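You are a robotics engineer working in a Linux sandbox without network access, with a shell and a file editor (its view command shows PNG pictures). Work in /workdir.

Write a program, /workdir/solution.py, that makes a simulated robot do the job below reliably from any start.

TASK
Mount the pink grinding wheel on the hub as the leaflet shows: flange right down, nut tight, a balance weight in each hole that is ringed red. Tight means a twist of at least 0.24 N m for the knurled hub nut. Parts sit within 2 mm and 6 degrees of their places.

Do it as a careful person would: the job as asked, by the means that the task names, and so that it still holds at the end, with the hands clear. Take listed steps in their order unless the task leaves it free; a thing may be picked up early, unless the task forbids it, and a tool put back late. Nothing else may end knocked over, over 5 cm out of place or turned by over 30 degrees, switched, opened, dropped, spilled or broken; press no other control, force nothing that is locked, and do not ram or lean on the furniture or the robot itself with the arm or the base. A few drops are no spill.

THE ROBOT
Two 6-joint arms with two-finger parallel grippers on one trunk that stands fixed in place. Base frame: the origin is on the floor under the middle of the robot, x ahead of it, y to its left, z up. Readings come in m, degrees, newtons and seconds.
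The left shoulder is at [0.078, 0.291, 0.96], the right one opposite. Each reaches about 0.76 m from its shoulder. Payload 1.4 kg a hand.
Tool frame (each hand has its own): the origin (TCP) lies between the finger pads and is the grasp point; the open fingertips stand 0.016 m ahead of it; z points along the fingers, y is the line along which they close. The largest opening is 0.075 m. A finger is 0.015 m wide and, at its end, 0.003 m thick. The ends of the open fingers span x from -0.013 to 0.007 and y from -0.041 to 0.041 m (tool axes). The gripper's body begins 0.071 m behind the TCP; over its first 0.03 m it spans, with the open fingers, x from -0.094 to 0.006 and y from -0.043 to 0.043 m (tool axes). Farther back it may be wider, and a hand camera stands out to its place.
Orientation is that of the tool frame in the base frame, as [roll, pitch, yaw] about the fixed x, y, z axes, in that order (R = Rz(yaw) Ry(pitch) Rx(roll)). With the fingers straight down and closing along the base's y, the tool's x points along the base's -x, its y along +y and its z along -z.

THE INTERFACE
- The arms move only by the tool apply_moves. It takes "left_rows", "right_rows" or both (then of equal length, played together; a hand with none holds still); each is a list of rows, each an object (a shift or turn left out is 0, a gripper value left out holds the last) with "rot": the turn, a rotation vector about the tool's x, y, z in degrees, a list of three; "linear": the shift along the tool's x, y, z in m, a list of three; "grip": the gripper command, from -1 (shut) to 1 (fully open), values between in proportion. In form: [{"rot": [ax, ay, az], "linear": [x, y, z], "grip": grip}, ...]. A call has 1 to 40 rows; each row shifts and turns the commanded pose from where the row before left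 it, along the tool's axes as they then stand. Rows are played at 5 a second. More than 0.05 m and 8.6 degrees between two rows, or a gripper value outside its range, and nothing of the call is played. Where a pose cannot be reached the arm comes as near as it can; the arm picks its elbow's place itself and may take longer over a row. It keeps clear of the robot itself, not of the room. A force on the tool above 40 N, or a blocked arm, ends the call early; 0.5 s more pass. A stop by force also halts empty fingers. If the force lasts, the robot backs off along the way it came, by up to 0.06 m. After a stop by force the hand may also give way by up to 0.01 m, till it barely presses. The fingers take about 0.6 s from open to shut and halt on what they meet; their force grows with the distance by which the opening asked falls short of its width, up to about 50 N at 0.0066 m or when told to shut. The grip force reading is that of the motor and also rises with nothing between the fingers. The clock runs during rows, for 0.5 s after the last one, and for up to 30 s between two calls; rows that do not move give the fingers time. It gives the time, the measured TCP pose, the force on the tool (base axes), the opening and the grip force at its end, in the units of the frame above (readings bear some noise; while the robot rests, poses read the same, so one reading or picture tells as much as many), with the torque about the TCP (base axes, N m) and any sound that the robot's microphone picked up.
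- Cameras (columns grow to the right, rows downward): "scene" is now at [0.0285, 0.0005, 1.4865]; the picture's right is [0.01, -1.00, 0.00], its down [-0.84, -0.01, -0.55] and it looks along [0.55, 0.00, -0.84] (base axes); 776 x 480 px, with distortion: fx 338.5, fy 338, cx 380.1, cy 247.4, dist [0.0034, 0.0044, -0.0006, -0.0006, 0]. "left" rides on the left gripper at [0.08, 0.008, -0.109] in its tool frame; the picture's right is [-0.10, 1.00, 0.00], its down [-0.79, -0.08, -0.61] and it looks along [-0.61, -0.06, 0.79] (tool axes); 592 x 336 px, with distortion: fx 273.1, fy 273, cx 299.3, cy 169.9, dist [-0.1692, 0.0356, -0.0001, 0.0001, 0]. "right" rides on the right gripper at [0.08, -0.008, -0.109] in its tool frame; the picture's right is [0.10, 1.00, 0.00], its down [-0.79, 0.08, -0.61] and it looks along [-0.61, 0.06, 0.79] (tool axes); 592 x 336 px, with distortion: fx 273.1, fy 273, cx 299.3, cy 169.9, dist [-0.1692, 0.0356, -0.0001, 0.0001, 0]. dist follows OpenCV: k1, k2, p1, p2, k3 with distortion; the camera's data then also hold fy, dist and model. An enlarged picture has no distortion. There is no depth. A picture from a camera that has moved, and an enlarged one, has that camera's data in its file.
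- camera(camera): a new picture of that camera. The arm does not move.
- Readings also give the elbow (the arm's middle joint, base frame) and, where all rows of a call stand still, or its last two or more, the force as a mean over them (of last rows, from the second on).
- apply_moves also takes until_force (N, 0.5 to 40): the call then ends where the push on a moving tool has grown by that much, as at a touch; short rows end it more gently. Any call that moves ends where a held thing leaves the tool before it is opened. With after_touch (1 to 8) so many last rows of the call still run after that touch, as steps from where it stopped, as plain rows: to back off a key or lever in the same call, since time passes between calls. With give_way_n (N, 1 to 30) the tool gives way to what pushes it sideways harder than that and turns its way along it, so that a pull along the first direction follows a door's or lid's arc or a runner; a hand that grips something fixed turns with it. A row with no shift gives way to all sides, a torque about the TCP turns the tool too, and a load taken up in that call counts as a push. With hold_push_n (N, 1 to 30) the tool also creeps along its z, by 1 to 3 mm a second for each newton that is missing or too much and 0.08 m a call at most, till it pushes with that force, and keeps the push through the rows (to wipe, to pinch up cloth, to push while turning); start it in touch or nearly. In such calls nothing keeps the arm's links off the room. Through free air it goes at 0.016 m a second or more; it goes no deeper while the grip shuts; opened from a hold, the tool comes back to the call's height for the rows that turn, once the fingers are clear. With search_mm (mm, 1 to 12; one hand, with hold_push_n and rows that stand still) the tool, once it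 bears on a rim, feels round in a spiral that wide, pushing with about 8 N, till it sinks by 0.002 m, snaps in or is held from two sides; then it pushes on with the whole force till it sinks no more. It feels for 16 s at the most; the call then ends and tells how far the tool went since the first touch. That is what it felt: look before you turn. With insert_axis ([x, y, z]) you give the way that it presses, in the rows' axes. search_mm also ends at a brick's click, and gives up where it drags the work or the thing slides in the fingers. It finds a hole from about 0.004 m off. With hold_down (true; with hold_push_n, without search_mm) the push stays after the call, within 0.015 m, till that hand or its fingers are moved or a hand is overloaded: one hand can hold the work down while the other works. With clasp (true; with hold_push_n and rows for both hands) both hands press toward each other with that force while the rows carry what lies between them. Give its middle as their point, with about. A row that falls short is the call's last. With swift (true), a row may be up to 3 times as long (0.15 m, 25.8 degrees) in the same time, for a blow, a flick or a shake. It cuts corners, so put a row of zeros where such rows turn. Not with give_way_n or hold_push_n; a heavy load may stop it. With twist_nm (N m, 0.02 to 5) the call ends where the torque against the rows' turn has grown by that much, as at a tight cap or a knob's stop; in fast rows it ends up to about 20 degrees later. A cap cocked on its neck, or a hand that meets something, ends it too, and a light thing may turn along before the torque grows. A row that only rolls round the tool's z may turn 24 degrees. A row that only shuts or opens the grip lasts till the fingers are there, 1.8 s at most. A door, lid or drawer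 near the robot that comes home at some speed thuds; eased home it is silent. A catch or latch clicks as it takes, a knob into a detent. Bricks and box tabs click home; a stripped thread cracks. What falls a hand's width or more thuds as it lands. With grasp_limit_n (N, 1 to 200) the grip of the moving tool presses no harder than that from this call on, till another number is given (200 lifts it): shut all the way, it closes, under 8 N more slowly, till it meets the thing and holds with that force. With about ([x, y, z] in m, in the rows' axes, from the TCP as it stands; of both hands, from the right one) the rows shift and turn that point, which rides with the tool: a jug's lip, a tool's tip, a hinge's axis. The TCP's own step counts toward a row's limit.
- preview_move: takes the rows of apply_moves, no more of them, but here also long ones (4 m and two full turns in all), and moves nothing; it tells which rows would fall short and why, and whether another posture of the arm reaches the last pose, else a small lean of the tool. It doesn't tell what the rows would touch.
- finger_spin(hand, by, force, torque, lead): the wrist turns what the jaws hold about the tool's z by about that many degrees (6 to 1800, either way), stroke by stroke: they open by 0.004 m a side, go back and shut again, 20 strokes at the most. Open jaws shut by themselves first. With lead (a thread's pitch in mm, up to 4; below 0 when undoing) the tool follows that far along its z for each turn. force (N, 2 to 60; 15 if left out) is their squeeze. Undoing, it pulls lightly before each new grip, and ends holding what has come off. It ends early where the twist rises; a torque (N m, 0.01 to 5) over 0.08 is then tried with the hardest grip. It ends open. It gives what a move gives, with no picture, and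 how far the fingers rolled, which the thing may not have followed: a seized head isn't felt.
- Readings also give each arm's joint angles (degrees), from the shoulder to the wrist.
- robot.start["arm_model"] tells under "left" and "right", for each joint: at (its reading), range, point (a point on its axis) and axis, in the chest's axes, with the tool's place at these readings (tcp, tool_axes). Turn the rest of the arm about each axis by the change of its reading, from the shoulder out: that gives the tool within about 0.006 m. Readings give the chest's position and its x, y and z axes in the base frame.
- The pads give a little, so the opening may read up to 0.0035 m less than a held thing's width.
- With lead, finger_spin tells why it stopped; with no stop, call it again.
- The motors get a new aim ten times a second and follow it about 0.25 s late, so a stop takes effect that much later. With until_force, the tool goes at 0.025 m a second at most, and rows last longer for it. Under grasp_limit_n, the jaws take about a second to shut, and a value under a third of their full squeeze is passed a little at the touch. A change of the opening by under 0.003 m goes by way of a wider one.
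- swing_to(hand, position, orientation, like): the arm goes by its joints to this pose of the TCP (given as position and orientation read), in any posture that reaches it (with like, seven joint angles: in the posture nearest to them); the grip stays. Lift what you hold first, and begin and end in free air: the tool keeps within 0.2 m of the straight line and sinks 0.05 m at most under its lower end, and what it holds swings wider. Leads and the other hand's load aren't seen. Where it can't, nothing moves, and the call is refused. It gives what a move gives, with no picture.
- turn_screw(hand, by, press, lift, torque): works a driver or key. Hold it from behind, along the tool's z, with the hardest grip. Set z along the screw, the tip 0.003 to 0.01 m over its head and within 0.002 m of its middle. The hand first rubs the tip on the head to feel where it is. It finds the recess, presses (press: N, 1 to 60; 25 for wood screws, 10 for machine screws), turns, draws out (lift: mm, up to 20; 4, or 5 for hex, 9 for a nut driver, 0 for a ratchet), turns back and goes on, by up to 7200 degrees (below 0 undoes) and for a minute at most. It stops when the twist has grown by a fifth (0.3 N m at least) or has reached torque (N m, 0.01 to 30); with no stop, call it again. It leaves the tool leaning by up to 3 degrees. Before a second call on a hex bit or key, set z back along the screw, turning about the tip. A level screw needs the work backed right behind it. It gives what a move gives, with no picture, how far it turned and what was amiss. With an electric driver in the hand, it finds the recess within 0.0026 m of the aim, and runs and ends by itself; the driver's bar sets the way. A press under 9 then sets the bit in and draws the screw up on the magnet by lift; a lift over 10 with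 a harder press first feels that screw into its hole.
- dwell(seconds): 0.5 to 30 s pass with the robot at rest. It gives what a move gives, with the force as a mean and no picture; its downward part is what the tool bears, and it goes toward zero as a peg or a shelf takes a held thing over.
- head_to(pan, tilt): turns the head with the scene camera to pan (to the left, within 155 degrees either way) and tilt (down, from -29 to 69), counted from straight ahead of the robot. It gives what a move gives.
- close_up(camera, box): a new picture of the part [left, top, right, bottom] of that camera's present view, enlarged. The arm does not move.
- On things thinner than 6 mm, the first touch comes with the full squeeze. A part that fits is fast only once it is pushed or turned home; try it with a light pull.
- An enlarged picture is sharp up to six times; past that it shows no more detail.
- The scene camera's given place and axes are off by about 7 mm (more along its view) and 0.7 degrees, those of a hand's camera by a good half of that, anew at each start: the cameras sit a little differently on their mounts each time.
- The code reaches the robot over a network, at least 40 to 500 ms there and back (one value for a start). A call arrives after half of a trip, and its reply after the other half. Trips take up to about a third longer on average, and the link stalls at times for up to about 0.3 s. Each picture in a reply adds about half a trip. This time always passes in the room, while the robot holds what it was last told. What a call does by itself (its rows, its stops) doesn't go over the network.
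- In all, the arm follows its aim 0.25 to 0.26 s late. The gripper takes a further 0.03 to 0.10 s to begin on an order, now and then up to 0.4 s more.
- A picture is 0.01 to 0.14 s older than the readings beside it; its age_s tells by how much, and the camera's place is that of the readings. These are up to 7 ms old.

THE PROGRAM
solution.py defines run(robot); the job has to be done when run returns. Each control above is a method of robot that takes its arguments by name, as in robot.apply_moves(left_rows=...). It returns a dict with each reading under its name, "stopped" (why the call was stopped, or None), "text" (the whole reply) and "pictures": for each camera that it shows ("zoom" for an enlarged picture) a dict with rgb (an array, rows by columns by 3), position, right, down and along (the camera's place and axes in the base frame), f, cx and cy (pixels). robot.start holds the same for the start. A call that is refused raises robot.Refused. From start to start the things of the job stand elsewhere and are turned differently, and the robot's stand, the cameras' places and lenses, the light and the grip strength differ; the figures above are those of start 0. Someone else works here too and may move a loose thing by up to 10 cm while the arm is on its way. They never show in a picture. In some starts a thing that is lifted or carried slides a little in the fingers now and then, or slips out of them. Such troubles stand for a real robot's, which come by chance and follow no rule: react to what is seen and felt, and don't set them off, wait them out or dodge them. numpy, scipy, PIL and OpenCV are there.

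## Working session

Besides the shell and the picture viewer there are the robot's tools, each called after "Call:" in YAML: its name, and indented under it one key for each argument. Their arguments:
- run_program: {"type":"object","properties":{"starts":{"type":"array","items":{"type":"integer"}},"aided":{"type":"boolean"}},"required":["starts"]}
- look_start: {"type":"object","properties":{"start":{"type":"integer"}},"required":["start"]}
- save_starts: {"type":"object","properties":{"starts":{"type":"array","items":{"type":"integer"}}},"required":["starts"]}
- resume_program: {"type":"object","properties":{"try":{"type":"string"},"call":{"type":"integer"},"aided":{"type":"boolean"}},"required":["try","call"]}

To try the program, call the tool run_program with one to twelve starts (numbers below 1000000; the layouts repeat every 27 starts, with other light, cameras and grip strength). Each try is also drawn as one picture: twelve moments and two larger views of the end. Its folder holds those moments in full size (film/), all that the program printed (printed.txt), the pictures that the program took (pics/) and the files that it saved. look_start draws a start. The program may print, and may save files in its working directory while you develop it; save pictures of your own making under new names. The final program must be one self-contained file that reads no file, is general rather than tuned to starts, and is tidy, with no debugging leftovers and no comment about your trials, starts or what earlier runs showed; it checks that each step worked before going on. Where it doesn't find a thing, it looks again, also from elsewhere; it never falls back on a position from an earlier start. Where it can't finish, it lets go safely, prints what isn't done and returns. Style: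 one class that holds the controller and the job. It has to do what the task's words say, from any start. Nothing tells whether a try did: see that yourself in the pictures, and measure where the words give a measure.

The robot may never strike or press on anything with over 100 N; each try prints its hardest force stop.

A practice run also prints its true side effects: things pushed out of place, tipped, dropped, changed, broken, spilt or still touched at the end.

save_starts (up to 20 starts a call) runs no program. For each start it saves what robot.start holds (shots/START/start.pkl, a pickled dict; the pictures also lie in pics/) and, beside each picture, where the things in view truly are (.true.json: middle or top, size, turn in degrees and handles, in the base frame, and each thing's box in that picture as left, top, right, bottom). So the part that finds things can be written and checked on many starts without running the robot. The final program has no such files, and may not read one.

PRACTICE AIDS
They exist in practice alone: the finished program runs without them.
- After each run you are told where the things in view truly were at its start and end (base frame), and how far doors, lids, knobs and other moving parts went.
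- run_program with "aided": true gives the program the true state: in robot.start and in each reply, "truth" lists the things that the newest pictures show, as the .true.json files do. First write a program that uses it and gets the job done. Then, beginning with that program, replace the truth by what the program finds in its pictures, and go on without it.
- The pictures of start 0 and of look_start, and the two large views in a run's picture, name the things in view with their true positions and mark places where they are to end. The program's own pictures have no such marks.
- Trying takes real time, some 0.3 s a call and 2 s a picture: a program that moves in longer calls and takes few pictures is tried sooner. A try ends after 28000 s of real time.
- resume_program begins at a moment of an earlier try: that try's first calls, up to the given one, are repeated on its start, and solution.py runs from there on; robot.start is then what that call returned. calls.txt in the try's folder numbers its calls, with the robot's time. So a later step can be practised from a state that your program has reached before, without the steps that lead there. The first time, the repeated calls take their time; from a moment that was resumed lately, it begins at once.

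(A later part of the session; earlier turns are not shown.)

```bash
cd /workdir && ls -la . src tools runs 2>/dev/null | head -100 && wc -l src/*.py
```

```text
.:
total 92
drwxr-xr-x  9 agent agent  4096 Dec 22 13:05 .
drwxr-xr-x 22 root  root   4096 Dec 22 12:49 ..
drwxr-xr-x  6 agent agent  4096 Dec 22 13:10 data
drwxr-xr-x  2 agent agent  4096 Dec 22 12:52 pics
drwxr-xr-x 33 agent agent  4096 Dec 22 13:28 runs
drwxr-xr-x 29 agent agent  4096 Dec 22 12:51 shots
-rw-r--r--  1 agent agent 52470 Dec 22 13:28 solution.py
drwxr-xr-x  2 agent agent  4096 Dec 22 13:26 src
drwxr-xr-x  3 agent agent  4096 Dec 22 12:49 start0
drwxr-xr-x  2 agent agent  4096 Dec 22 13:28 tools

runs:
total 132
drwxr-xr-x 33 agent agent 4096 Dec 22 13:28 .
drwxr-xr-x  9 agent agent 4096 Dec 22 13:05 ..
drwxr-xr-x  4 agent agent 4096 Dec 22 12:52 004_start7
drwxr-xr-x  4 agent agent 4096 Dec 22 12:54 005_start7
drwxr-xr-x  4 agent agent 4096 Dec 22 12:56 006_start7
drwxr-xr-x  4 agent agent 4096 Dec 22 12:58 007_start7
drwxr-xr-x  4 agent agent 4096 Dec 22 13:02 008_start2
drwxr-xr-x  4 agent agent 4096 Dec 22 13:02 008_start20
drwxr-xr-x  4 agent agent 4096 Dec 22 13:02 008_start7
drwxr-xr-x  4 agent agent 4096 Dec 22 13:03 009_start7
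drwxr-xr-x  4 agent agent 4096 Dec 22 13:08 010_start0
drwxr-xr-x  4 agent agent 4096 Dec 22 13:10 011_start1
drwxr-xr-x  4 agent agent 4096 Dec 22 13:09 011_start12
drwxr-xr-x  4 agent agent 4096 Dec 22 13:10 011_start2
drwxr-xr-x  4 agent agent 4096 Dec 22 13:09 011_start20
drwxr-xr-x  4 agent agent 4096 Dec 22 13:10 011_start21
drwxr-xr-x  4 agent agent 4096 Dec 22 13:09 011_start23
drwxr-xr-x  4 agent agent 4096 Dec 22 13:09 011_start3
drwxr-xr-x  4 agent agent 4096 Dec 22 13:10 011_start4
drwxr-xr-x  4 agent agent 4096 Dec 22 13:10 011_start5
drwxr-xr-x  4 agent agent 4096 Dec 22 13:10 011_start6
drwxr-xr-x  4 agent agent 4096 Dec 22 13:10 011_start8
drwxr-xr-x  4 agent agent 4096 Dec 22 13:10 011_start9
drwxr-xr-x  4 agent agent 4096 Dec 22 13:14 012_start0
drwxr-xr-x  4 agent agent 4096 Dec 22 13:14 012_start23
drwxr-xr-x  4 agent agent 4096 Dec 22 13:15 013_start0
drwxr-xr-x  4 agent agent 4096 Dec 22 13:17 014_start0
drwxr-xr-x  4 agent agent 4096 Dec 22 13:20 015_start0
drwxr-xr-x  4 agent agent 4096 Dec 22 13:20 015_start23
drwxr-xr-x  4 agent agent 4096 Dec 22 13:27 016_start0
drwxr-xr-x  4 agent agent 4096 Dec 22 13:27 016_start9
drwxr-xr-x  4 agent agent 4096 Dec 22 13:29 017_start0
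drwxr-xr-x  4 agent agent 4096 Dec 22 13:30 017_start9

src:
total 68
drwxr-xr-x 2 agent agent  4096 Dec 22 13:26 .
drwxr-xr-x 9 agent agent  4096 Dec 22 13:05 ..
-rw-r--r-- 1 agent agent  5363 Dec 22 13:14 a_geom.py
-rw-r--r-- 1 agent agent 10800 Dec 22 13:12 b_vision.py
-rw-r--r-- 1 agent agent  5067 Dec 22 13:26 c_arm.py
-rw-r--r-- 1 agent agent 12349 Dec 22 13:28 d_class.py
-rw-r--r-- 1 agent agent  8146 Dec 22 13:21 e_look.py
-rw-r--r-- 1 agent agent  2116 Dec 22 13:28 f_plan.py
-rw-r--r-- 1 agent agent  4041 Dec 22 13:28 g_handle.py

tools:
total 56
drwxr-xr-x 2 agent agent 4096 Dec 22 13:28 .
drwxr-xr-x 9 agent agent 4096 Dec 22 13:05 ..
-rwxr-xr-x 1 agent agent  305 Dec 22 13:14 build.sh
-rw-r--r-- 1 agent agent 3823 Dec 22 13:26 dev.py
-rw-r--r-- 1 agent agent 2645 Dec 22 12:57 exp_base.py
-rw-r--r-- 1 agent agent 2455 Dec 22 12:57 kin.py
-rw-r--r-- 1 agent agent  682 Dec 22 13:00 lay.py
-rw-r--r-- 1 agent agent  606 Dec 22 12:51 layouts.py
-rw-r--r-- 1 agent agent  628 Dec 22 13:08 lib.py
-rw-r--r-- 1 agent agent  649 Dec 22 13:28 m.py
-rw-r--r-- 1 agent agent  404 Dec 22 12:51 mont.py
-rw-r--r-- 1 agent agent 1478 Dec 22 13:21 plan_test.py
-rw-r--r-- 1 agent agent 7631 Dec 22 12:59 vis.py
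  135 src/a_geom.py
  218 src/b_vision.py
  106 src/c_arm.py
  235 src/d_class.py
  152 src/e_look.py
   40 src/f_plan.py
   83 src/g_handle.py
  969 total
```

```bash
cd /workdir && cat src/a_geom.py src/b_vision.py
```

```text
"""Mounts the grinding wheel, flange, nut and balance weights on the hub.

Parts are located by fitting their outlines to enlarged pictures. The scene camera
gives the common frame; each look with a hand camera tells how far that arm truly is
from its readings. Lengths are in metres, except in the shape tables (millimetres).
"""
from types import SimpleNamespace

import cv2
import numpy as np
from numpy.linalg import inv, norm
from scipy.optimize import least_squares
from scipy.spatial.transform import Rotation


# ---------------------------------------------------------------- frames

def shift(x=0.0, y=0.0, z=0.0):
    pose = np.eye(4)
    pose[:3, 3] = x, y, z
    return pose


def turn(axis, degrees):
    """Turn about 'x', 'y' or 'z'; an array of angles gives an array of poses."""
    angle = np.radians(degrees)
    i, j = {'x': (1, 2), 'y': (2, 0), 'z': (0, 1)}[axis]
    pose = np.tile(np.eye(4), np.shape(angle) + (1, 1))
    pose[..., i, i] = pose[..., j, j] = np.cos(angle)
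    pose[..., j, i], pose[..., i, j] = np.sin(angle), -np.sin(angle)
    return pose


def carry(pose, points):
    """Points given in a frame, as seen from that frame's parent."""
    if pose.ndim > 2:
        return points @ np.swapaxes(pose[..., :3, :3], -1, -2) + pose[..., None, :3, 3]
    return np.asarray(points) @ pose[:3, :3].T + pose[:3, 3]


def gap(start, end):
    """Shift and rotation vector (parent axes) that take one pose to another."""
    rotation = Rotation.from_matrix(end[:3, :3] @ start[:3, :3].T)
    return np.r_[end[:3, 3] - start[:3, 3], rotation.as_rotvec()]


def moved(pose, step):
    """The pose after a shift and a turn about its own origin, as given by gap."""
    result = shift(*(pose[:3, 3] + step[:3]))
    result[:3, :3] = Rotation.from_rotvec(step[3:]).as_matrix() @ pose[:3, :3]
    return result


def tilt(pose):
    return np.degrees(np.arccos(np.clip(pose[2, 2], -1, 1)))


def heading(pose):
    return np.degrees(np.arctan2(pose[1, 0] - pose[0, 1], pose[0, 0] + pose[1, 1]))


def upright(pose):
    return shift(*pose[:3, 3]) @ turn('z', heading(pose))


def belief(millimetres, degrees, axes=np.eye(4)):
    """Information matrix of a pose known to these spreads along the given axes."""
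    spread = np.r_[np.ones(3) * millimetres / 1000, np.radians(np.ones(3) * degrees)]
    basis = np.kron(np.eye(2), axes[:3, :3])
    return basis @ np.diag(spread ** -2.0) @ basis.T


# ---------------------------------------------------------------- shapes
# solids: (bore radius, [(radius, z), ...]) bodies of revolution
# rings:  (radius, z, x, y) circular edges
# sides:  (radius, z from, z to) cylinder walls, seen as two straight edges
# lines:  straight edges through the listed corners
# mark:   (x, z, degrees between its possible places) the red mark that shows the flat

def shape(solids=(), rings=(), sides=(), lines=(), mark=None):
    return dict(solids=list(solids), rings=[(*ring, 0, 0)[:4] for ring in rings],
                sides=list(sides), lines=list(lines), mark=mark)


def stacked(lower, upper, height):
    return shape(
        lower['solids'] + [(bore, [(r, z + height) for r, z in profile])
                           for bore, profile in upper['solids']],
        lower['rings'] + [(r, z + height, x, y) for r, z, x, y in upper['rings']],
        lower['sides'] + [(r, a + height, b + height) for r, a, b in upper['sides']])


FLANGE_HOLES = [(30.5 * np.cos(a), 30.5 * np.sin(a)) for a in np.radians(range(0, 360, 45))]
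SHAPES = dict(
    hub=shape(
        [(0, [(52, 0), (52, 10.5), (50.5, 12), (18, 12.01), (18, 53.99), (38, 54), (38, 62),
              (15.7, 62.01), (15.7, 75.2), (13.7, 77), (9.5, 77.01), (9.5, 99), (8, 99.01),
              (8, 116.3), (7, 117.3)])],
        [(52, 0), (52, 10.5), (18, 12.1), (38, 53.9), (38, 62), (15.7, 62.1), (15.7, 75.2),
         (7, 117.3), (4, 12.4, 40, 0)],
        [(52, 0, 10), (18, 12, 54), (38, 54, 62), (15.7, 62, 75), (8, 100, 116)],
        mark=(42, 12.4, 2)),
    wheel=shape(
        [(17, [(62.5, -8), (62.5, 8)])],
        [(r, side * z) for r, z in ((62.5, 8.01), (40.1, 8.05), (17.1, 8.05)) for side in (-1, 1)],
        [(62.5, -8, 8)]),
    flange=shape(
        [(10.3, [(38, 0.6), (38, 9.4), (37.4, 10), (16.5, 10.01), (16.5, 21.4), (15.9, 22)])],
        [(38, 0.6), (38, 9.45), (16.5, 10.4), (15.9, 22.05)]
        + [(3.4, 10.1, x, y) for x, y in FLANGE_HOLES],
        [(38, 0.6, 9.4), (16.5, 10.4, 21.4)],
        mark=(13, 22, 45)),
    nut=shape(
        [(8.4, [(11, 0), (11, 3.49), (15.1, 3.5), (15.1, 16)])],
        [(15.1, 3.5), (15.1, 16), (8.5, 16.05)],
        [(15.3, 3.5, 16)]),
    weight=shape(
        [(0, [(2.45, 0), (2.45, 6.99), (5.6, 7), (6, 7.45), (6, 22), (5, 23)])],
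        [(2.45, 0.1), (6, 7.45), (6, 21.95), (5, 23)],
        [(2.45, 0, 7), (6, 7.5, 22)]),
)
FINGER_SLANT = [(-9.4, 14), (-17.8, 5), (-24.5, -5), (-34, -20), (-44.3, -35)]    # x, z
FINGER_BACK = [(3.2, 14), (5.1, 4), (6.6, -6), (13.7, -25), (24.2, -50)]    # thickness, z
FINGER_END = 16.5


def finger_shape(opening):
    lines, half = [], opening * 500
    for side in (-1, 1):
        lines += [[(x, side * half, z) for x, z in FINGER_SLANT],
                  [(4, side * (half + t), z) for t, z in FINGER_BACK],
                  [(4, side * (half + t), FINGER_END) for t in (0.3, 1.1, 2)]]
    return shape(lines=lines)


# ---------------------------------------------------------------- pictures
# A view is a picture's dict with 'pose' (right, down, along, position) added.

RED, BLUE, YELLOW, WHITE = (1, -2, 1), (-1, 0, 1), (-1, 3, -2), (-2, 0, 3)    # see tint


def as_view(picture, frame=np.eye(4)):
    pose = np.eye(4)
    pose[:3] = np.transpose([picture[key] for key in ('right', 'down', 'along', 'position')])
    return dict(picture, pose=inv(frame) @ pose)


def project(view, points):
    local = (points - view['pose'][:3, 3]) @ view['pose'][:3, :3]
    flat = local[..., :2] / np.maximum(local[..., 2:], 0.01)
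    k1, k2 = view.get('dist', (0, 0))[:2]
    r2 = (flat ** 2).sum(-1, keepdims=True)
    return flat * (1 + k1 * r2 + k2 * r2 ** 2) * view['f'] + (view['cx'], view['cy'])


def on_level(view, pixels, height):
    """Where the rays through pixels of an undistorted view meet a level plane."""
    flat = (np.asarray(pixels, float) - (view['cx'], view['cy'])) / view['f']
    rays = np.concatenate([flat, np.ones_like(flat[..., :1])], -1) @ view['pose'][:3, :3].T
    return view['pose'][:3, 3] + rays * (height - view['pose'][2, 3]) / rays[..., 2:]


def sample(image, pixels):
    grid = pixels.reshape(len(pixels), -1, 2).astype(np.float32)
    values = cv2.remap(image, grid[..., 0], grid[..., 1], cv2.INTER_LINEAR,
                       borderMode=cv2.BORDER_REPLICATE)
    return values.reshape(pixels.shape[:-1] + image.shape[2:])


def visible(view, points, bodies):
    """Which points neither the fingers nor any (shape, pose) of bodies hide."""
    rays = view['pose'][:3, 3] - points
    rays /= norm(rays, axis=1, keepdims=True)
    probes = points[:, None] + rays[:, None] * np.geomspace(0.0005, 0.13, 44)[:, None]
    hidden = np.zeros(len(points), bool)
    for body, pose in bodies:
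        local = carry(inv(pose), probes) * 1000
        radius = np.hypot(local[..., 0], local[..., 1])
        for bore, profile in body['solids']:
            outer, heights = np.transpose(profile)
            inside = radius < np.interp(local[..., 2], heights, outer, 0, 0) - 0.03
            hidden |= (inside & (radius >= bore)).any(1)
    if 'fingers' in view:
        hidden |= sample(view['fingers'], project(view, points)) > 0
    return ~hidden


def outline(view, body, pose, others=()):
    """Points on a shape's visible edges, their pixels and the edges' normals there."""
    eye = carry(inv(pose), view['pose'][:3, 3]) * 1000
    density = view['f'] / norm(eye) / 5
    points, tangents, lines = [], [], list(body['lines'])
    for r, z, x, y in body['rings']:
        a = np.linspace(0, 2 * np.pi, int(np.clip(2 * np.pi * r * density, 10, 140)), False)
        points.append(np.c_[x + r * np.cos(a), y + r * np.sin(a), z + 0 * a])
        tangents.append(np.c_[-np.sin(a), np.cos(a), 0 * a])
    for r, low, high in body['sides']:
        for side in (-1, 1):
            a = np.arctan2(eye[1], eye[0]) + side * np.arccos(r / max(r, norm(eye[:2])))
            lines.append([(r * np.cos(a), r * np.sin(a), z) for z in (low, high)])
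    for corners in map(np.array, lines):
        for a, b in zip(corners, corners[1:]):
            count = int(np.clip(norm(b - a) * density, 2, 30))
            points.append(np.linspace(a, b, count + 2)[1:-1])
            tangents.append(np.tile((b - a) / norm(b - a), (count, 1)))
    points = carry(pose, np.vstack(points) / 1000)
    shown = visible(view, points, [(body, pose), *others])
    points, tangents = points[shown], np.vstack(tangents)[shown] @ pose[:3, :3].T
    pixels = project(view, points)
    normals = (project(view, points + 1e-5 * tangents) - pixels)[:, ::-1] * (1, -1)
    return points, pixels, normals / (norm(normals, axis=1, keepdims=True) + 1e-12)


def toned(rgb):
    return cv2.GaussianBlur(16 * np.sqrt(rgb.astype(np.float32) + 8), (0, 0), 0.7)


def edge_offsets(view, pixels, normals, reach):
    """Distance along each normal to the likeliest edge, and that edge's weight."""
    if 'toned' not in view:
        view['toned'] = toned(view['rgb'])
    steps = np.arange(-reach - 1, reach + 1.1, 0.5)
    across = pixels[:, None] + normals[:, None] * steps[:, None]
    along = (normals[:, ::-1] * (1, -1))[:, None]
    colour = sum(sample(view['toned'], across + along * d) for d in (-2, 0, 2)) / 3
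    slope = norm(colour[:, 2:] - colour[:, :-2], axis=2)
    before, here, after, steps = slope[:, :-2], slope[:, 1:-1], slope[:, 2:], steps[2:-2]
    peaks = (here > before) & (here >= after) & (here > 2.5)
    best = (peaks * np.sqrt(here) * np.exp(-(steps / reach) ** 2)).argmax(1)
    at = np.arange(len(pixels)), best
    fine = 0.25 * (before - after)[at] / np.minimum((before + after - 2 * here)[at], -1e-6)
    return np.where(peaks[at], steps[best] + fine, 0), peaks[at] * np.minimum(here[at] / 10, 1)


def edge_equations(view, body, pose, others, reach):
    points, pixels, normals = outline(view, body, pose, others)
    height, width = view['rgb'].shape[:2]
    inside = ((pixels > 2) & (pixels < (width - 3, height - 3))).all(1)
    points, pixels, normals = points[inside], pixels[inside], normals[inside]
    if not len(points):
        return np.zeros((0, 6)), np.zeros(0), np.zeros(0)
    pull = np.stack([((project(view, points + step) - pixels) * normals).sum(1) * 1e6
                     for step in np.eye(3) * 1e-6], 1)
    return (np.c_[pull, np.cross(points - pose[:3, 3], pull)],
            *edge_offsets(view, pixels, normals, reach))


def refine(views, body, pose, expected, prior, others=(), reaches=(9, 7, 5, 4, 3, 2.5, 2.5)):
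    """Fits a shape to the edges near it: pose, share of matched edge, information."""
    for reach in reaches:
        parts = [edge_equations(view, body, pose, others, reach) for view in views]
        rows, offsets, weights = map(np.concatenate, zip(*parts))
        step = np.zeros(6)
        for spread in reach * np.array([0.5, 0.5, 0.25, 0.25, 0.25]):
            trust = weights / (1 + ((offsets - rows @ step) / spread) ** 2) ** 2 / spread
            information = rows.T @ (rows * trust[:, None])
            step = np.linalg.solve(information + prior,
                                   rows.T @ (trust * offsets) + prior @ gap(pose, expected))
        pose = moved(pose, step)
    matched = np.sqrt(weights) @ (np.abs(offsets - rows @ step) < 0.9)
    return pose, matched / (len(weights) + 10), information


def edge_maps(view):
    """At half size, how clearly an edge faces each of twelve directions."""
    if 'edges' not in view:
        image = toned(cv2.resize(view['rgb'], None, fx=0.5, fy=0.5, interpolation=cv2.INTER_AREA))
        dx, dy = cv2.Sobel(image, -1, 1, 0) / 8, cv2.Sobel(image, -1, 0, 1) / 8
        power = (dx ** 2 + dy ** 2).sum(2) + 1e-6
        shares = [((dx * np.cos(a) + dy * np.sin(a)) ** 2).sum(2) / power
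                  for a in np.arange(12, dtype=np.float32) * np.float32(np.pi / 12)]
        view['edges'] = [cv2.GaussianBlur(share ** 4 * power / (power + 12), (0, 0), 1)
                         for share in shares]
    return view['edges']


def slide(view, body, pose, span, others=()):
    """Best matches of a shape shifted across and along the view by up to span."""
    eye, axes = view['pose'][:3, 3], view['pose'][:3, :3]
    depth = (pose[:3, 3] - eye) @ axes[:, 2]
    half = int(np.clip(span * view['f'] / depth / 2, 2, 110))
    maps = [np.pad(edges, half, constant_values=0.15) for edges in edge_maps(view)]
    size, found = np.array(view['edges'][0].shape[::-1]), []
    count = min(int(span / depth / 0.03), 4)
    for scale in 1 + 0.03 * np.arange(-count, count + 1):
        trial = shift(*(pose[:3, 3] - eye) * (scale - 1)) @ pose
        points, pixels, normals = outline(view, body, trial, others)
        cells = np.round(pixels / 2 - 0.25).astype(int)
        inside = ((cells >= 0) & (cells < size)).all(1)
        if inside.sum() < 8:
            continue
        bins = np.round(np.arctan2(normals[:, 1], normals[:, 0]) / np.pi * 12).astype(int) % 12
        score = sum(maps[k][v:v + 2 * half + 1, u:u + 2 * half + 1]
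                    for (u, v), k in zip(cells[inside], bins[inside])) / inside.sum()
        v, u = np.unravel_index(score.argmax(), score.shape)
        metres = 2 * (points[inside].mean(0) - eye) @ axes[:, 2] / view['f']
        found.append((score.max(), shift(*axes[:, :2] @ (u - half, v - half) * metres) @ trial))
    return found


def locate(views, body, guesses, span, prior, others=()):
    """Searches around each guess, then refines the best matches; as refine."""
    found = [(score, pose, guess) for guess in guesses
             for score, pose in slide(views[0], body, guess, span, others)]
    found = sorted(found, key=lambda match: -match[0])[:3] or [(0, guesses[0], guesses[0])]
    return max((refine(views, body, pose, guess, prior, others) for _, pose, guess in found),
               key=lambda fit: fit[1])



def tint(view, mix, blur=1.0):
    """A mix of the logarithms of red, green and blue, counted from the picture's median."""
    smooth = cv2.GaussianBlur(view['rgb'].astype(np.float32), (0, 0), blur)
    values = np.log(smooth + 10) @ np.float32(mix)
    return values - np.median(values)


def patch(view, pixels):
    """Mask of the convex patch around pixels."""
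    mask = np.zeros(view['rgb'].shape[:2], np.uint8)
    cv2.fillConvexPoly(mask, cv2.convexHull(np.int32(pixels)), 1)
    return cv2.dilate(mask, np.ones((7, 7), np.uint8)) > 0


def spots(values, size, count):
    """Pixels of the strongest blobs of about that radius."""
    score = cv2.GaussianBlur(values, (0, 0), size / 2) - cv2.GaussianBlur(values, (0, 0), size * 1.5)
    for _ in range(count):
        _, strength, _, pixel = cv2.minMaxLoc(score)
        if strength > 0.04:
            yield pixel
        cv2.circle(score, pixel, int(2 * size), 0, -1)


def regions(mask, least):
    """Pixels of a mask's connected regions that are wider than least, largest first."""
    mask = cv2.morphologyEx(np.uint8(mask), cv2.MORPH_OPEN, np.ones((least, least), np.uint8))
    contours, _ = cv2.findContours(mask, cv2.RETR_EXTERNAL, cv2.CHAIN_APPROX_NONE)
    return [contour[:, 0] for contour in sorted(contours, key=cv2.contourArea, reverse=True)]


def redness(view, pose, points):
    """Mean redness over each group of points, given in millimetres in a part's frame."""
    return sample(tint(view, RED), project(view, carry(pose, np.array(points) / 1000))).mean(-1)


def face_mark(view, body, pose):
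    """The pose turned about its axis so that the shape's red mark lies on the one seen."""
    spins = turn('z', np.arange(0, 360, body['mark'][2]))
    marks = [carry(spin, [(body['mark'][0] + d, 0, body['mark'][1]) for d in (-1, 0, 1)])
             for spin in spins]
    return pose @ spins[redness(view, pose, marks).argmax()]
```

```bash
cd /workdir && cat src/c_arm.py src/d_class.py
```

```text
# ---------------------------------------------------------------- arm geometry
# Joints, in degrees: swing, shoulder, elbow, wrist pitch, wrist yaw, roll.

LOWEST = np.array([-140, -88, 22, -88, -88, -118])
HIGHEST = np.array([140, 118, 175, 88, 88, 118])
SHOULDER, UPPER_ARM, FOREARM, CRANK, WRIST = 0.02, 0.264, 0.245, 0.06, 0.074
HAND = shift(0.044, 0, 0.1663)
FOREARM_POINTS = np.linspace((0, 0, 0), (0, 0, -0.12), 4)    # within 4.5 cm of these
RAISE = np.array([0, -5, 1, 0, 0, 0])    # lifts the hand by about 4 cm
ROUGHNESS = np.array([0.05, 0.13, 0.16, 0.04, 0.04, 0.5])    # scatter of the smallest steps


def forearm_end(arm, joints):
    return (shift(*arm.base) @ turn('z', joints[..., 0]) @ shift(SHOULDER)
            @ turn('y', joints[..., 1]) @ shift(z=UPPER_ARM)
            @ turn('y', joints[..., 2]) @ shift(-CRANK, 0, FOREARM))


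def forward(arm, joints):
    return (forearm_end(arm, joints) @ turn('y', joints[..., 3]) @ shift(z=WRIST)
            @ turn('x', joints[..., 4]) @ turn('z', joints[..., 5]) @ HAND)


def inverse(arm, pose):
    """Joint angles for tool poses; not a number where a pose is too far away."""
    x, y, z = np.moveaxis((pose @ inv(HAND))[..., :3, 3] - arm.base, -1, 0)
    swing = np.arctan2(y, x)
    local = turn('z', -np.degrees(swing)) @ pose
    pitch = (np.arctan2(local[..., 0, 2], local[..., 2, 2]) + 0.5) % (2 * np.pi) - 0.5
    out, up = np.hypot(x, y) - SHOULDER - WRIST * np.sin(pitch), z - WRIST * np.cos(pitch)
    link = np.hypot(FOREARM, CRANK)
    with np.errstate(invalid='ignore'):
        bend = np.arccos((out ** 2 + up ** 2 - UPPER_ARM ** 2 - link ** 2) / (2 * UPPER_ARM * link))
    shoulder = np.arctan2(out, up) - np.arctan2(np.sin(bend), UPPER_ARM / link + np.cos(bend))
    elbow = bend + np.arctan2(CRANK, FOREARM)
    return np.degrees(np.stack([swing, shoulder, elbow, pitch - shoulder - elbow,
                                -np.arcsin(np.clip(local[..., 1, 2], -1, 1)),
                                np.arctan2(local[..., 1, 0], local[..., 1, 1])], -1))


def margin(joints):
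    """Degrees to the nearest joint limit."""
    return np.nan_to_num(np.minimum(joints - LOWEST, HIGHEST - joints).min(-1), nan=-90)


def jacobian(arm, joints, point=np.eye(4)):
    """How a frame riding on the tool shifts and turns for a degree of each joint."""
    poses = forward(arm, joints + np.vstack([np.zeros(6), np.eye(6) * 0.01])) @ point
    return np.transpose([gap(poses[0], pose) * 100 for pose in poses[1:]])


def leaning(azimuth, lean):
    """Tool pointing down, its fingertips swung by lean towards azimuth."""
    return turn('z', azimuth) @ turn('y', 180 - lean)


def finger_sections(opening):
    """Corners of cuts across both fingers, from tip to root, in the tool frame."""
    return np.array([[[(x, side * (opening * 500 + t), z) for x in (slant, 5) for t in (0, thick)]
                      for z, slant, thick in ((16.5, -8, 3), (4, -18, 5), (-6, -25, 6.6),
                                              (-25, -37, 14), (-50, -54, 25), (-71, -70, 25))]
                     for side in (-1, 1)]) / 1000


def hand_pieces(opening):
    """Convex pieces of the fingers, then the gripper's body, the wrist and the camera."""
    boxes = [((-94, -44, 6), (-45, 0, 45), (-71, -105)),
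             ((-80, -44, -8), (-38, 38), (-135, -170, -205)),
             ((45, 70, 97), (-22, 22), (-95, -125))]
    return ([np.vstack(cuts) for finger in finger_sections(opening)
             for cuts in zip(finger, finger[1:])]
            + [np.stack(np.meshgrid(*box), -1).reshape(-1, 3) / 1000 for box in boxes])


def hand_points(opening):
    """Points on the hand and on the line of sight from its camera to the fingertips."""
    sight = np.linspace((0.008, 0, 0), (0.06, 0, -0.08), 9)
    return np.unique(np.vstack([*hand_pieces(opening), sight]), axis=0)


def part_points(body):
    """Points on the outside of a shape."""
    return np.array([(r * np.cos(a), r * np.sin(a), z) for r, z in body['solids'][0][1]
                     for a in np.radians(range(0, 360, 30))]) / 1000


def posts_of(body, pose):
    """Upright posts (x, y, radius, top) that cover a shape."""
    if abs(pose[2, 2]) > 0.95:
        return [(*pose[:2, 3], r / 1000, pose[2, 3] + pose[2, 2] * z / 1000)
                for r, z in dict(body['solids'][0][1]).items()]
    return [(x, y, 0.004, z) for x, y, z in carry(pose, part_points(body)) if z >= pose[2, 3]]


def clearance(points, posts, slack=0):
    """Least distance from each set of points to the posts; below zero inside one."""
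    least = np.full(points.shape[:-2], 0.05)
    low, high = points.reshape(-1, 3).min(0) - 0.1, points.reshape(-1, 3).max(0) + 0.1
    xs, ys, zs = np.moveaxis(points, -1, 0).astype(np.float32, order='C')
    for x, y, radius, top in np.float32(posts):
        if low[0] - radius < x < high[0] + radius and low[2] < top:
            aside = np.sqrt((xs - x) ** 2 + (ys - y) ** 2) - radius
            least = np.minimum(least, (np.maximum(aside, zs - top) - np.float32(slack)).min(-1))
    return least


# ---------------------------------------------------------------- the job

PARTS = ('wheel', 'flange', 'nut', 'first weight', 'second weight')
# Colour, radius and height of the blob that betrays a part, and how far off its axis that lies.
CUES = dict(hub=(BLUE, 0.05, 0.02, 0.05), wheel=(BLUE, 0.035, 0.074, 0.05),
            flange=(RED, 0.006, 0.01, 0.04), nut=(BLUE, 0.015, 0.012, 0.015),
            weight=(YELLOW, 0.007, 0.015, 0.012))
CRADLE = shape([(0, [(70, -74), (70, -30)])])    # from the middle of the wheel standing in it
BENCH_HEIGHT = 0.75    # where the search for the hub begins
MATCHED = 0.45    # least share of a shape's edges that counts as seeing it


# Heights above the bench of a part's origin when mounted and when it first meets the hub,
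# the width that is gripped and the opening that goes round it.
SEATS = dict(wheel=0.07, flange=0.078, nut=0.1, weight=0.081)
ENTRIES = dict(wheel=0.1253, flange=0.1173, nut=0.1173, weight=0.088)
WIDTHS = dict(wheel=0.016, flange=0.033, nut=0.03, weight=0.012)
OPENINGS = dict(wheel=0.036, flange=0.052, nut=0.048, weight=0.03)


def kind(name):
    return name.split()[-1]


def grasps(name):
    """Tool poses in a part's frame, by turn about the part and by lean; the cost of each lean."""
    turns = np.arange(0, 360, 7.5)[:, None]
    if name == 'wheel':
        leans = np.arange(-45, 46, 7.5)
        rim = (turn('z', turns) @ shift(-0.044) @ turn('z', leans) @ turn('y', 90) @ turn('z', 90)
               @ shift(0.002, 0, -0.0165))
        return np.vstack([rim, turn('x', 180) @ rim]), (leans / 40) ** 2
    leans = np.arange(-50, 101, 5.0)
    height = dict(flange=0.0185, nut=0.011, weight=0.0175)[kind(name)]
    return (shift(z=height) @ leaning(turns, leans) @ shift(0.002, 0, -0.01),
            ((leans - 15) / 20) ** 2)


class WheelMounter:
    """Controller and job. A step that fails raises RuntimeError and is tried afresh."""

    def __init__(self, robot):
        self.robot, self.state = robot, robot.start
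        self.scene = as_view(robot.start['pictures']['scene'])
        self.arms = [self.describe(name) for name in ('left', 'right')]
        self.shapes = {name: SHAPES[kind(name)] for name in ('hub', *PARTS)}
        self.poses = {}
        self.mounted = []
        self.bench = BENCH_HEIGHT
        self.clutter = []

    def describe(self, name):
        points = np.add(self.state['arm_model'][name]['point'], self.state['chest position'])
        arm = SimpleNamespace(
            name=name, base=np.r_[points[0, :2], points[1, 2]],
            zero=np.zeros(6), offset=np.eye(4), sightings=[],    # true pose against readings
            lag=np.array([0.5, 1.2, 1.0, 1.1, 1.2, 1.0]), sag=np.zeros(6),    # friction, load
            doubt=np.tile(np.eye(2) * 0.1, (6, 1, 1)),    # covariance of sag and lag
            kick=np.zeros((2, 6)),    # learnt extra for a tap, backwards and forwards
            held=None, hold=None)    # the part in the hand, and its pose in the tool frame
        arm.command = self.joints(arm)
        arm.lens = as_view(self.robot.start['pictures'][name], self.reading(arm))
        return arm

    # ------------------------------------------------------------ moving

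    def reading(self, arm):
        pose = shift(*self.state[arm.name + '_position'])
        angles = self.state[arm.name + '_orientation']
        pose[:3, :3] = Rotation.from_euler('xyz', angles, degrees=True).as_matrix()
        return pose

    def joints(self, arm):
        return inverse(arm, self.reading(arm))

    def opening(self, arm):
        return self.state[arm.name + '_grip_width']

    def tool(self, arm, joints=None):
        """Where the tool truly is, now or at the given joint readings."""
        return arm.offset @ forward(arm, (self.joints(arm) if joints is None else joints) + arm.zero)

    def joints_for(self, arm, pose):
        return inverse(arm, inv(arm.offset) @ pose) - arm.zero

    def nearest_joints(self, arm, pose):
        """Joint angles for a pose; at a joint's limit, its position counts before its turn."""
        low, high = LOWEST - arm.sag + arm.lag + 1, HIGHEST - arm.sag - arm.lag - 1
        joints, point = self.joints_for(arm, pose), arm.hold if arm.held else np.eye(4)
        if ((low < joints) & (joints < high)).all():
            return joints
        joints = np.clip(self.joints(arm) if np.isnan(joints).any() else joints, low, high)
        return least_squares(
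            lambda x: gap(self.tool(arm, x) @ point, pose @ point) * (50, 50, 50, 1, 1, 0.5),
            joints, bounds=(low, high)).x

    def play(self, arm, commands, **options):
        """Sends one row for each of the commanded joint angles."""
        commands = np.clip(np.vstack([arm.command, commands]), LOWEST + 0.5, HIGHEST - 0.5)
        poses = forward(arm, commands)
        steps = [gap(np.eye(4), inv(a) @ b) for a, b in zip(poses, poses[1:])]
        rows = [dict(linear=step[:3].tolist(), rot=np.degrees(step[3:]).tolist()) for step in steps]
        for first in range(0, len(rows), 40):
            self.state = self.robot.apply_moves(**{arm.name + '_rows': rows[first:first + 40]},
                                                **options)
            if self.state['stopped']:
                arm.command = self.joints(arm)
                raise RuntimeError(f"the {arm.name} arm was stopped: {self.state['stopped']}")
        arm.command = commands[-1]

    def glide(self, arm, commands, speed=1.0):
        """Runs the command through the given joint angles at an even pace."""
        commands = np.vstack([arm.command, commands])
        fine = np.vstack([np.linspace(a, b, 12) for a, b in zip(commands, commands[1:])])
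        poses = forward(arm, fine)
        steps = np.array([gap(a, b) for a, b in zip(poses, poses[1:])])
        way = np.maximum(norm(steps[:, :3], axis=1) / 0.035, norm(steps[:, 3:], axis=1) / 0.13)
        way = np.r_[0, np.cumsum(np.maximum(way, np.abs(np.diff(fine, axis=0)).max(1) / 9))]
        marks = np.linspace(0, way[-1], int(way[-1] / speed) + 3)[1:]
        self.play(arm, np.transpose([np.interp(marks, way, joint) for joint in fine.T]))

    def follow(self, arm, path, speed=1.0, learn=True):
        """Takes the joints along a path, the command leading by what friction holds back."""
        start = self.joints(arm)
        path = np.vstack([start, path])
        commands, ways = [], np.zeros(6)
        for a, b in zip(path, path[1:]):
            ways = np.where(np.abs(b - a) > 0.1, np.sign(b - a), ways)
            commands += [a + arm.sag + arm.lag * ways, b + arm.sag + arm.lag * ways]
        self.glide(arm, commands, speed)
        if learn:
            self.learn(arm, path, ways)

    def learn(self, arm, path, ways):
        """Updates sag and lag from how far the joints stayed behind at the end of a path."""
        joints = self.joints(arm)
        change = min(0.01 + 0.001 * np.ptp(path, axis=0).sum(), 0.08)
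        arm.doubt += np.diag([40 if arm.held == 'wheel' else 1, 1]) * change
        for j in np.flatnonzero(ways):
            row = np.array([1, ways[j]])
            surprise = arm.command[j] - joints[j] - row @ (arm.sag[j], arm.lag[j])
            if ((joints[j] - path[:, j]) * ways[j]).max() < 0.3:    # it never broke loose
                surprise = ways[j] * max(surprise * ways[j] - 0.3, 0)
            gain = arm.doubt[j] @ row / (row @ arm.doubt[j] @ row + 0.03)
            arm.sag[j] += gain[0] * surprise
            arm.lag[j] = np.clip(arm.lag[j] + gain[1] * surprise, 0.2, 3)
            arm.doubt[j] -= np.outer(gain, row @ arm.doubt[j])

    def tap(self, arm, step):
        """Moves stuck joints by a fraction of a degree with one short pulse of the command."""
        before, ways = self.joints(arm), np.sign(step)
        side = np.int32(step > 0), np.arange(6)
        rest = before + arm.sag
        pulse = ways * (1.4 * arm.lag + arm.kick[side]) + 2.2 * step
        self.play(arm, [rest, rest + pulse, rest, rest], swift=True)
        missed = (step - self.joints(arm) + before) * ways
        stuck = missed > 0.8 * np.abs(step)
        arm.kick[side] = np.clip(arm.kick[side] + np.clip(1.2 * missed + 0.15 * stuck, -0.4, 0.4),
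                                 -1, 1.5)

    def settle(self, arm, goal, point=np.eye(4), across=1.0, upward=1.5, angle=2.5):
        """Brings a frame riding on the tool to within these millimetres and degrees of goal."""
        scale = 1 / np.r_[across / 1000, across / 1000, upward / 1000, np.radians([angle] * 3)]
        for _ in range(12):
            joints = self.joints(arm)
            error = gap(self.tool(arm) @ point, goal) * scale
            if np.abs(error).max() < 1:
                return True
            slopes = jacobian(arm, joints + arm.zero, point) * scale[:, None]
            step = self.easiest_step(slopes, error, joints + arm.sag, arm.lag)
            if not step.any():
                break
            if np.abs(step).max() > 0.9:
                self.follow(arm, joints + step * (np.abs(step) > 0.4), 0.4)
            else:
                self.tap(arm, step)
        return False

    @staticmethod
    def easiest_step(slopes, error, joints, lag):
        """The joint step that cancels an error with the fewest and the finest joints."""
        options = []
        for used in np.ndindex(*[2] * 6):
            part = slopes * used
            step = np.linalg.solve(part.T @ part + np.eye(6) * 0.05, part.T @ error)
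            scatter = norm(part, axis=0) * (ROUGHNESS + 0.15 * np.minimum(np.abs(step), 1))
            command = joints + step + np.sign(step) * (lag + 0.5)
            if not ((command > HIGHEST) & (step > 0) | (command < LOWEST) & (step < 0)).any():
                options.append((np.hypot(norm(error - part @ step), norm(scatter)), step))
        return min(options, key=lambda option: option[0])[1]

    def straight(self, arm, pose, speed=0.4, learn=True):
        """Moves the tool to a pose along a straight line."""
        start = self.tool(arm)
        step = gap(start, pose)
        shares = np.linspace(0, 1, int(norm(step[:3]) / 0.04) + 2)[1:]
        path = [self.nearest_joints(arm, moved(start, step * share)) for share in shares]
        self.follow(arm, path, speed, learn)

    def room(self, arm, joints, points, without, slack=0):
        """How far the forearm and points riding on the tool stay from all things but one."""
        posts = [(0, 0, 9, self.bench), *self.clutter]
        for name in self.poses.keys() - {without}:
            posts += posts_of(self.shapes[name], self.poses[name])
        forearm = carry(arm.offset @ forearm_end(arm, joints + arm.zero), FOREARM_POINTS)
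        return np.minimum(clearance(carry(self.tool(arm, joints), points), posts, slack),
                          clearance(forearm, posts, 0.045))

    def travel(self, arm, goal):
        """Goes to joint angles by the lowest way that keeps hand and load clear of things."""
        start, points = self.joints(arm), hand_points(self.opening(arm))
        if arm.held:
            points = np.vstack([points, carry(arm.hold, part_points(self.shapes[arm.held]))])
        ways = []
        for first, second in np.ndindex(6, 6):
            path = np.array([start, start + RAISE * first, goal + RAISE * second, goal])
            fine = np.vstack([np.linspace(*path[i:i + 2], n) for i, n in enumerate((5, 30, 5))])
            room = self.room(arm, fine, points, arm.held)
            wanted = np.minimum(0.04, np.minimum(room[0] + 0.001 * norm(fine - start, axis=1),
                                                 room[-1] + 0.001 * norm(fine - goal, axis=1)))
            ways.append((1000 * (wanted - room).max() + first + second,
                         path[[False, first > 0, second > 0, True]]))
        self.follow(arm, min(ways, key=lambda way: way[0])[1], 0.7 if arm.held else 1)

    def park(self, arm):
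        aside = np.array([np.sign(arm.base[1]) * 50, -5, 85, 80, 0, 0])
        if np.abs(self.joints(arm) - aside).max() > 8:
            self.travel(arm, aside)

    def grip(self, arm, opening, force=200):
        """Sets the opening; at zero the fingers shut with at most that force."""
        rows = [dict(grip=min(opening / 0.0375 - 1, 1)), {}]
        self.state = self.robot.apply_moves(**{arm.name + '_rows': rows}, grasp_limit_n=force)
```

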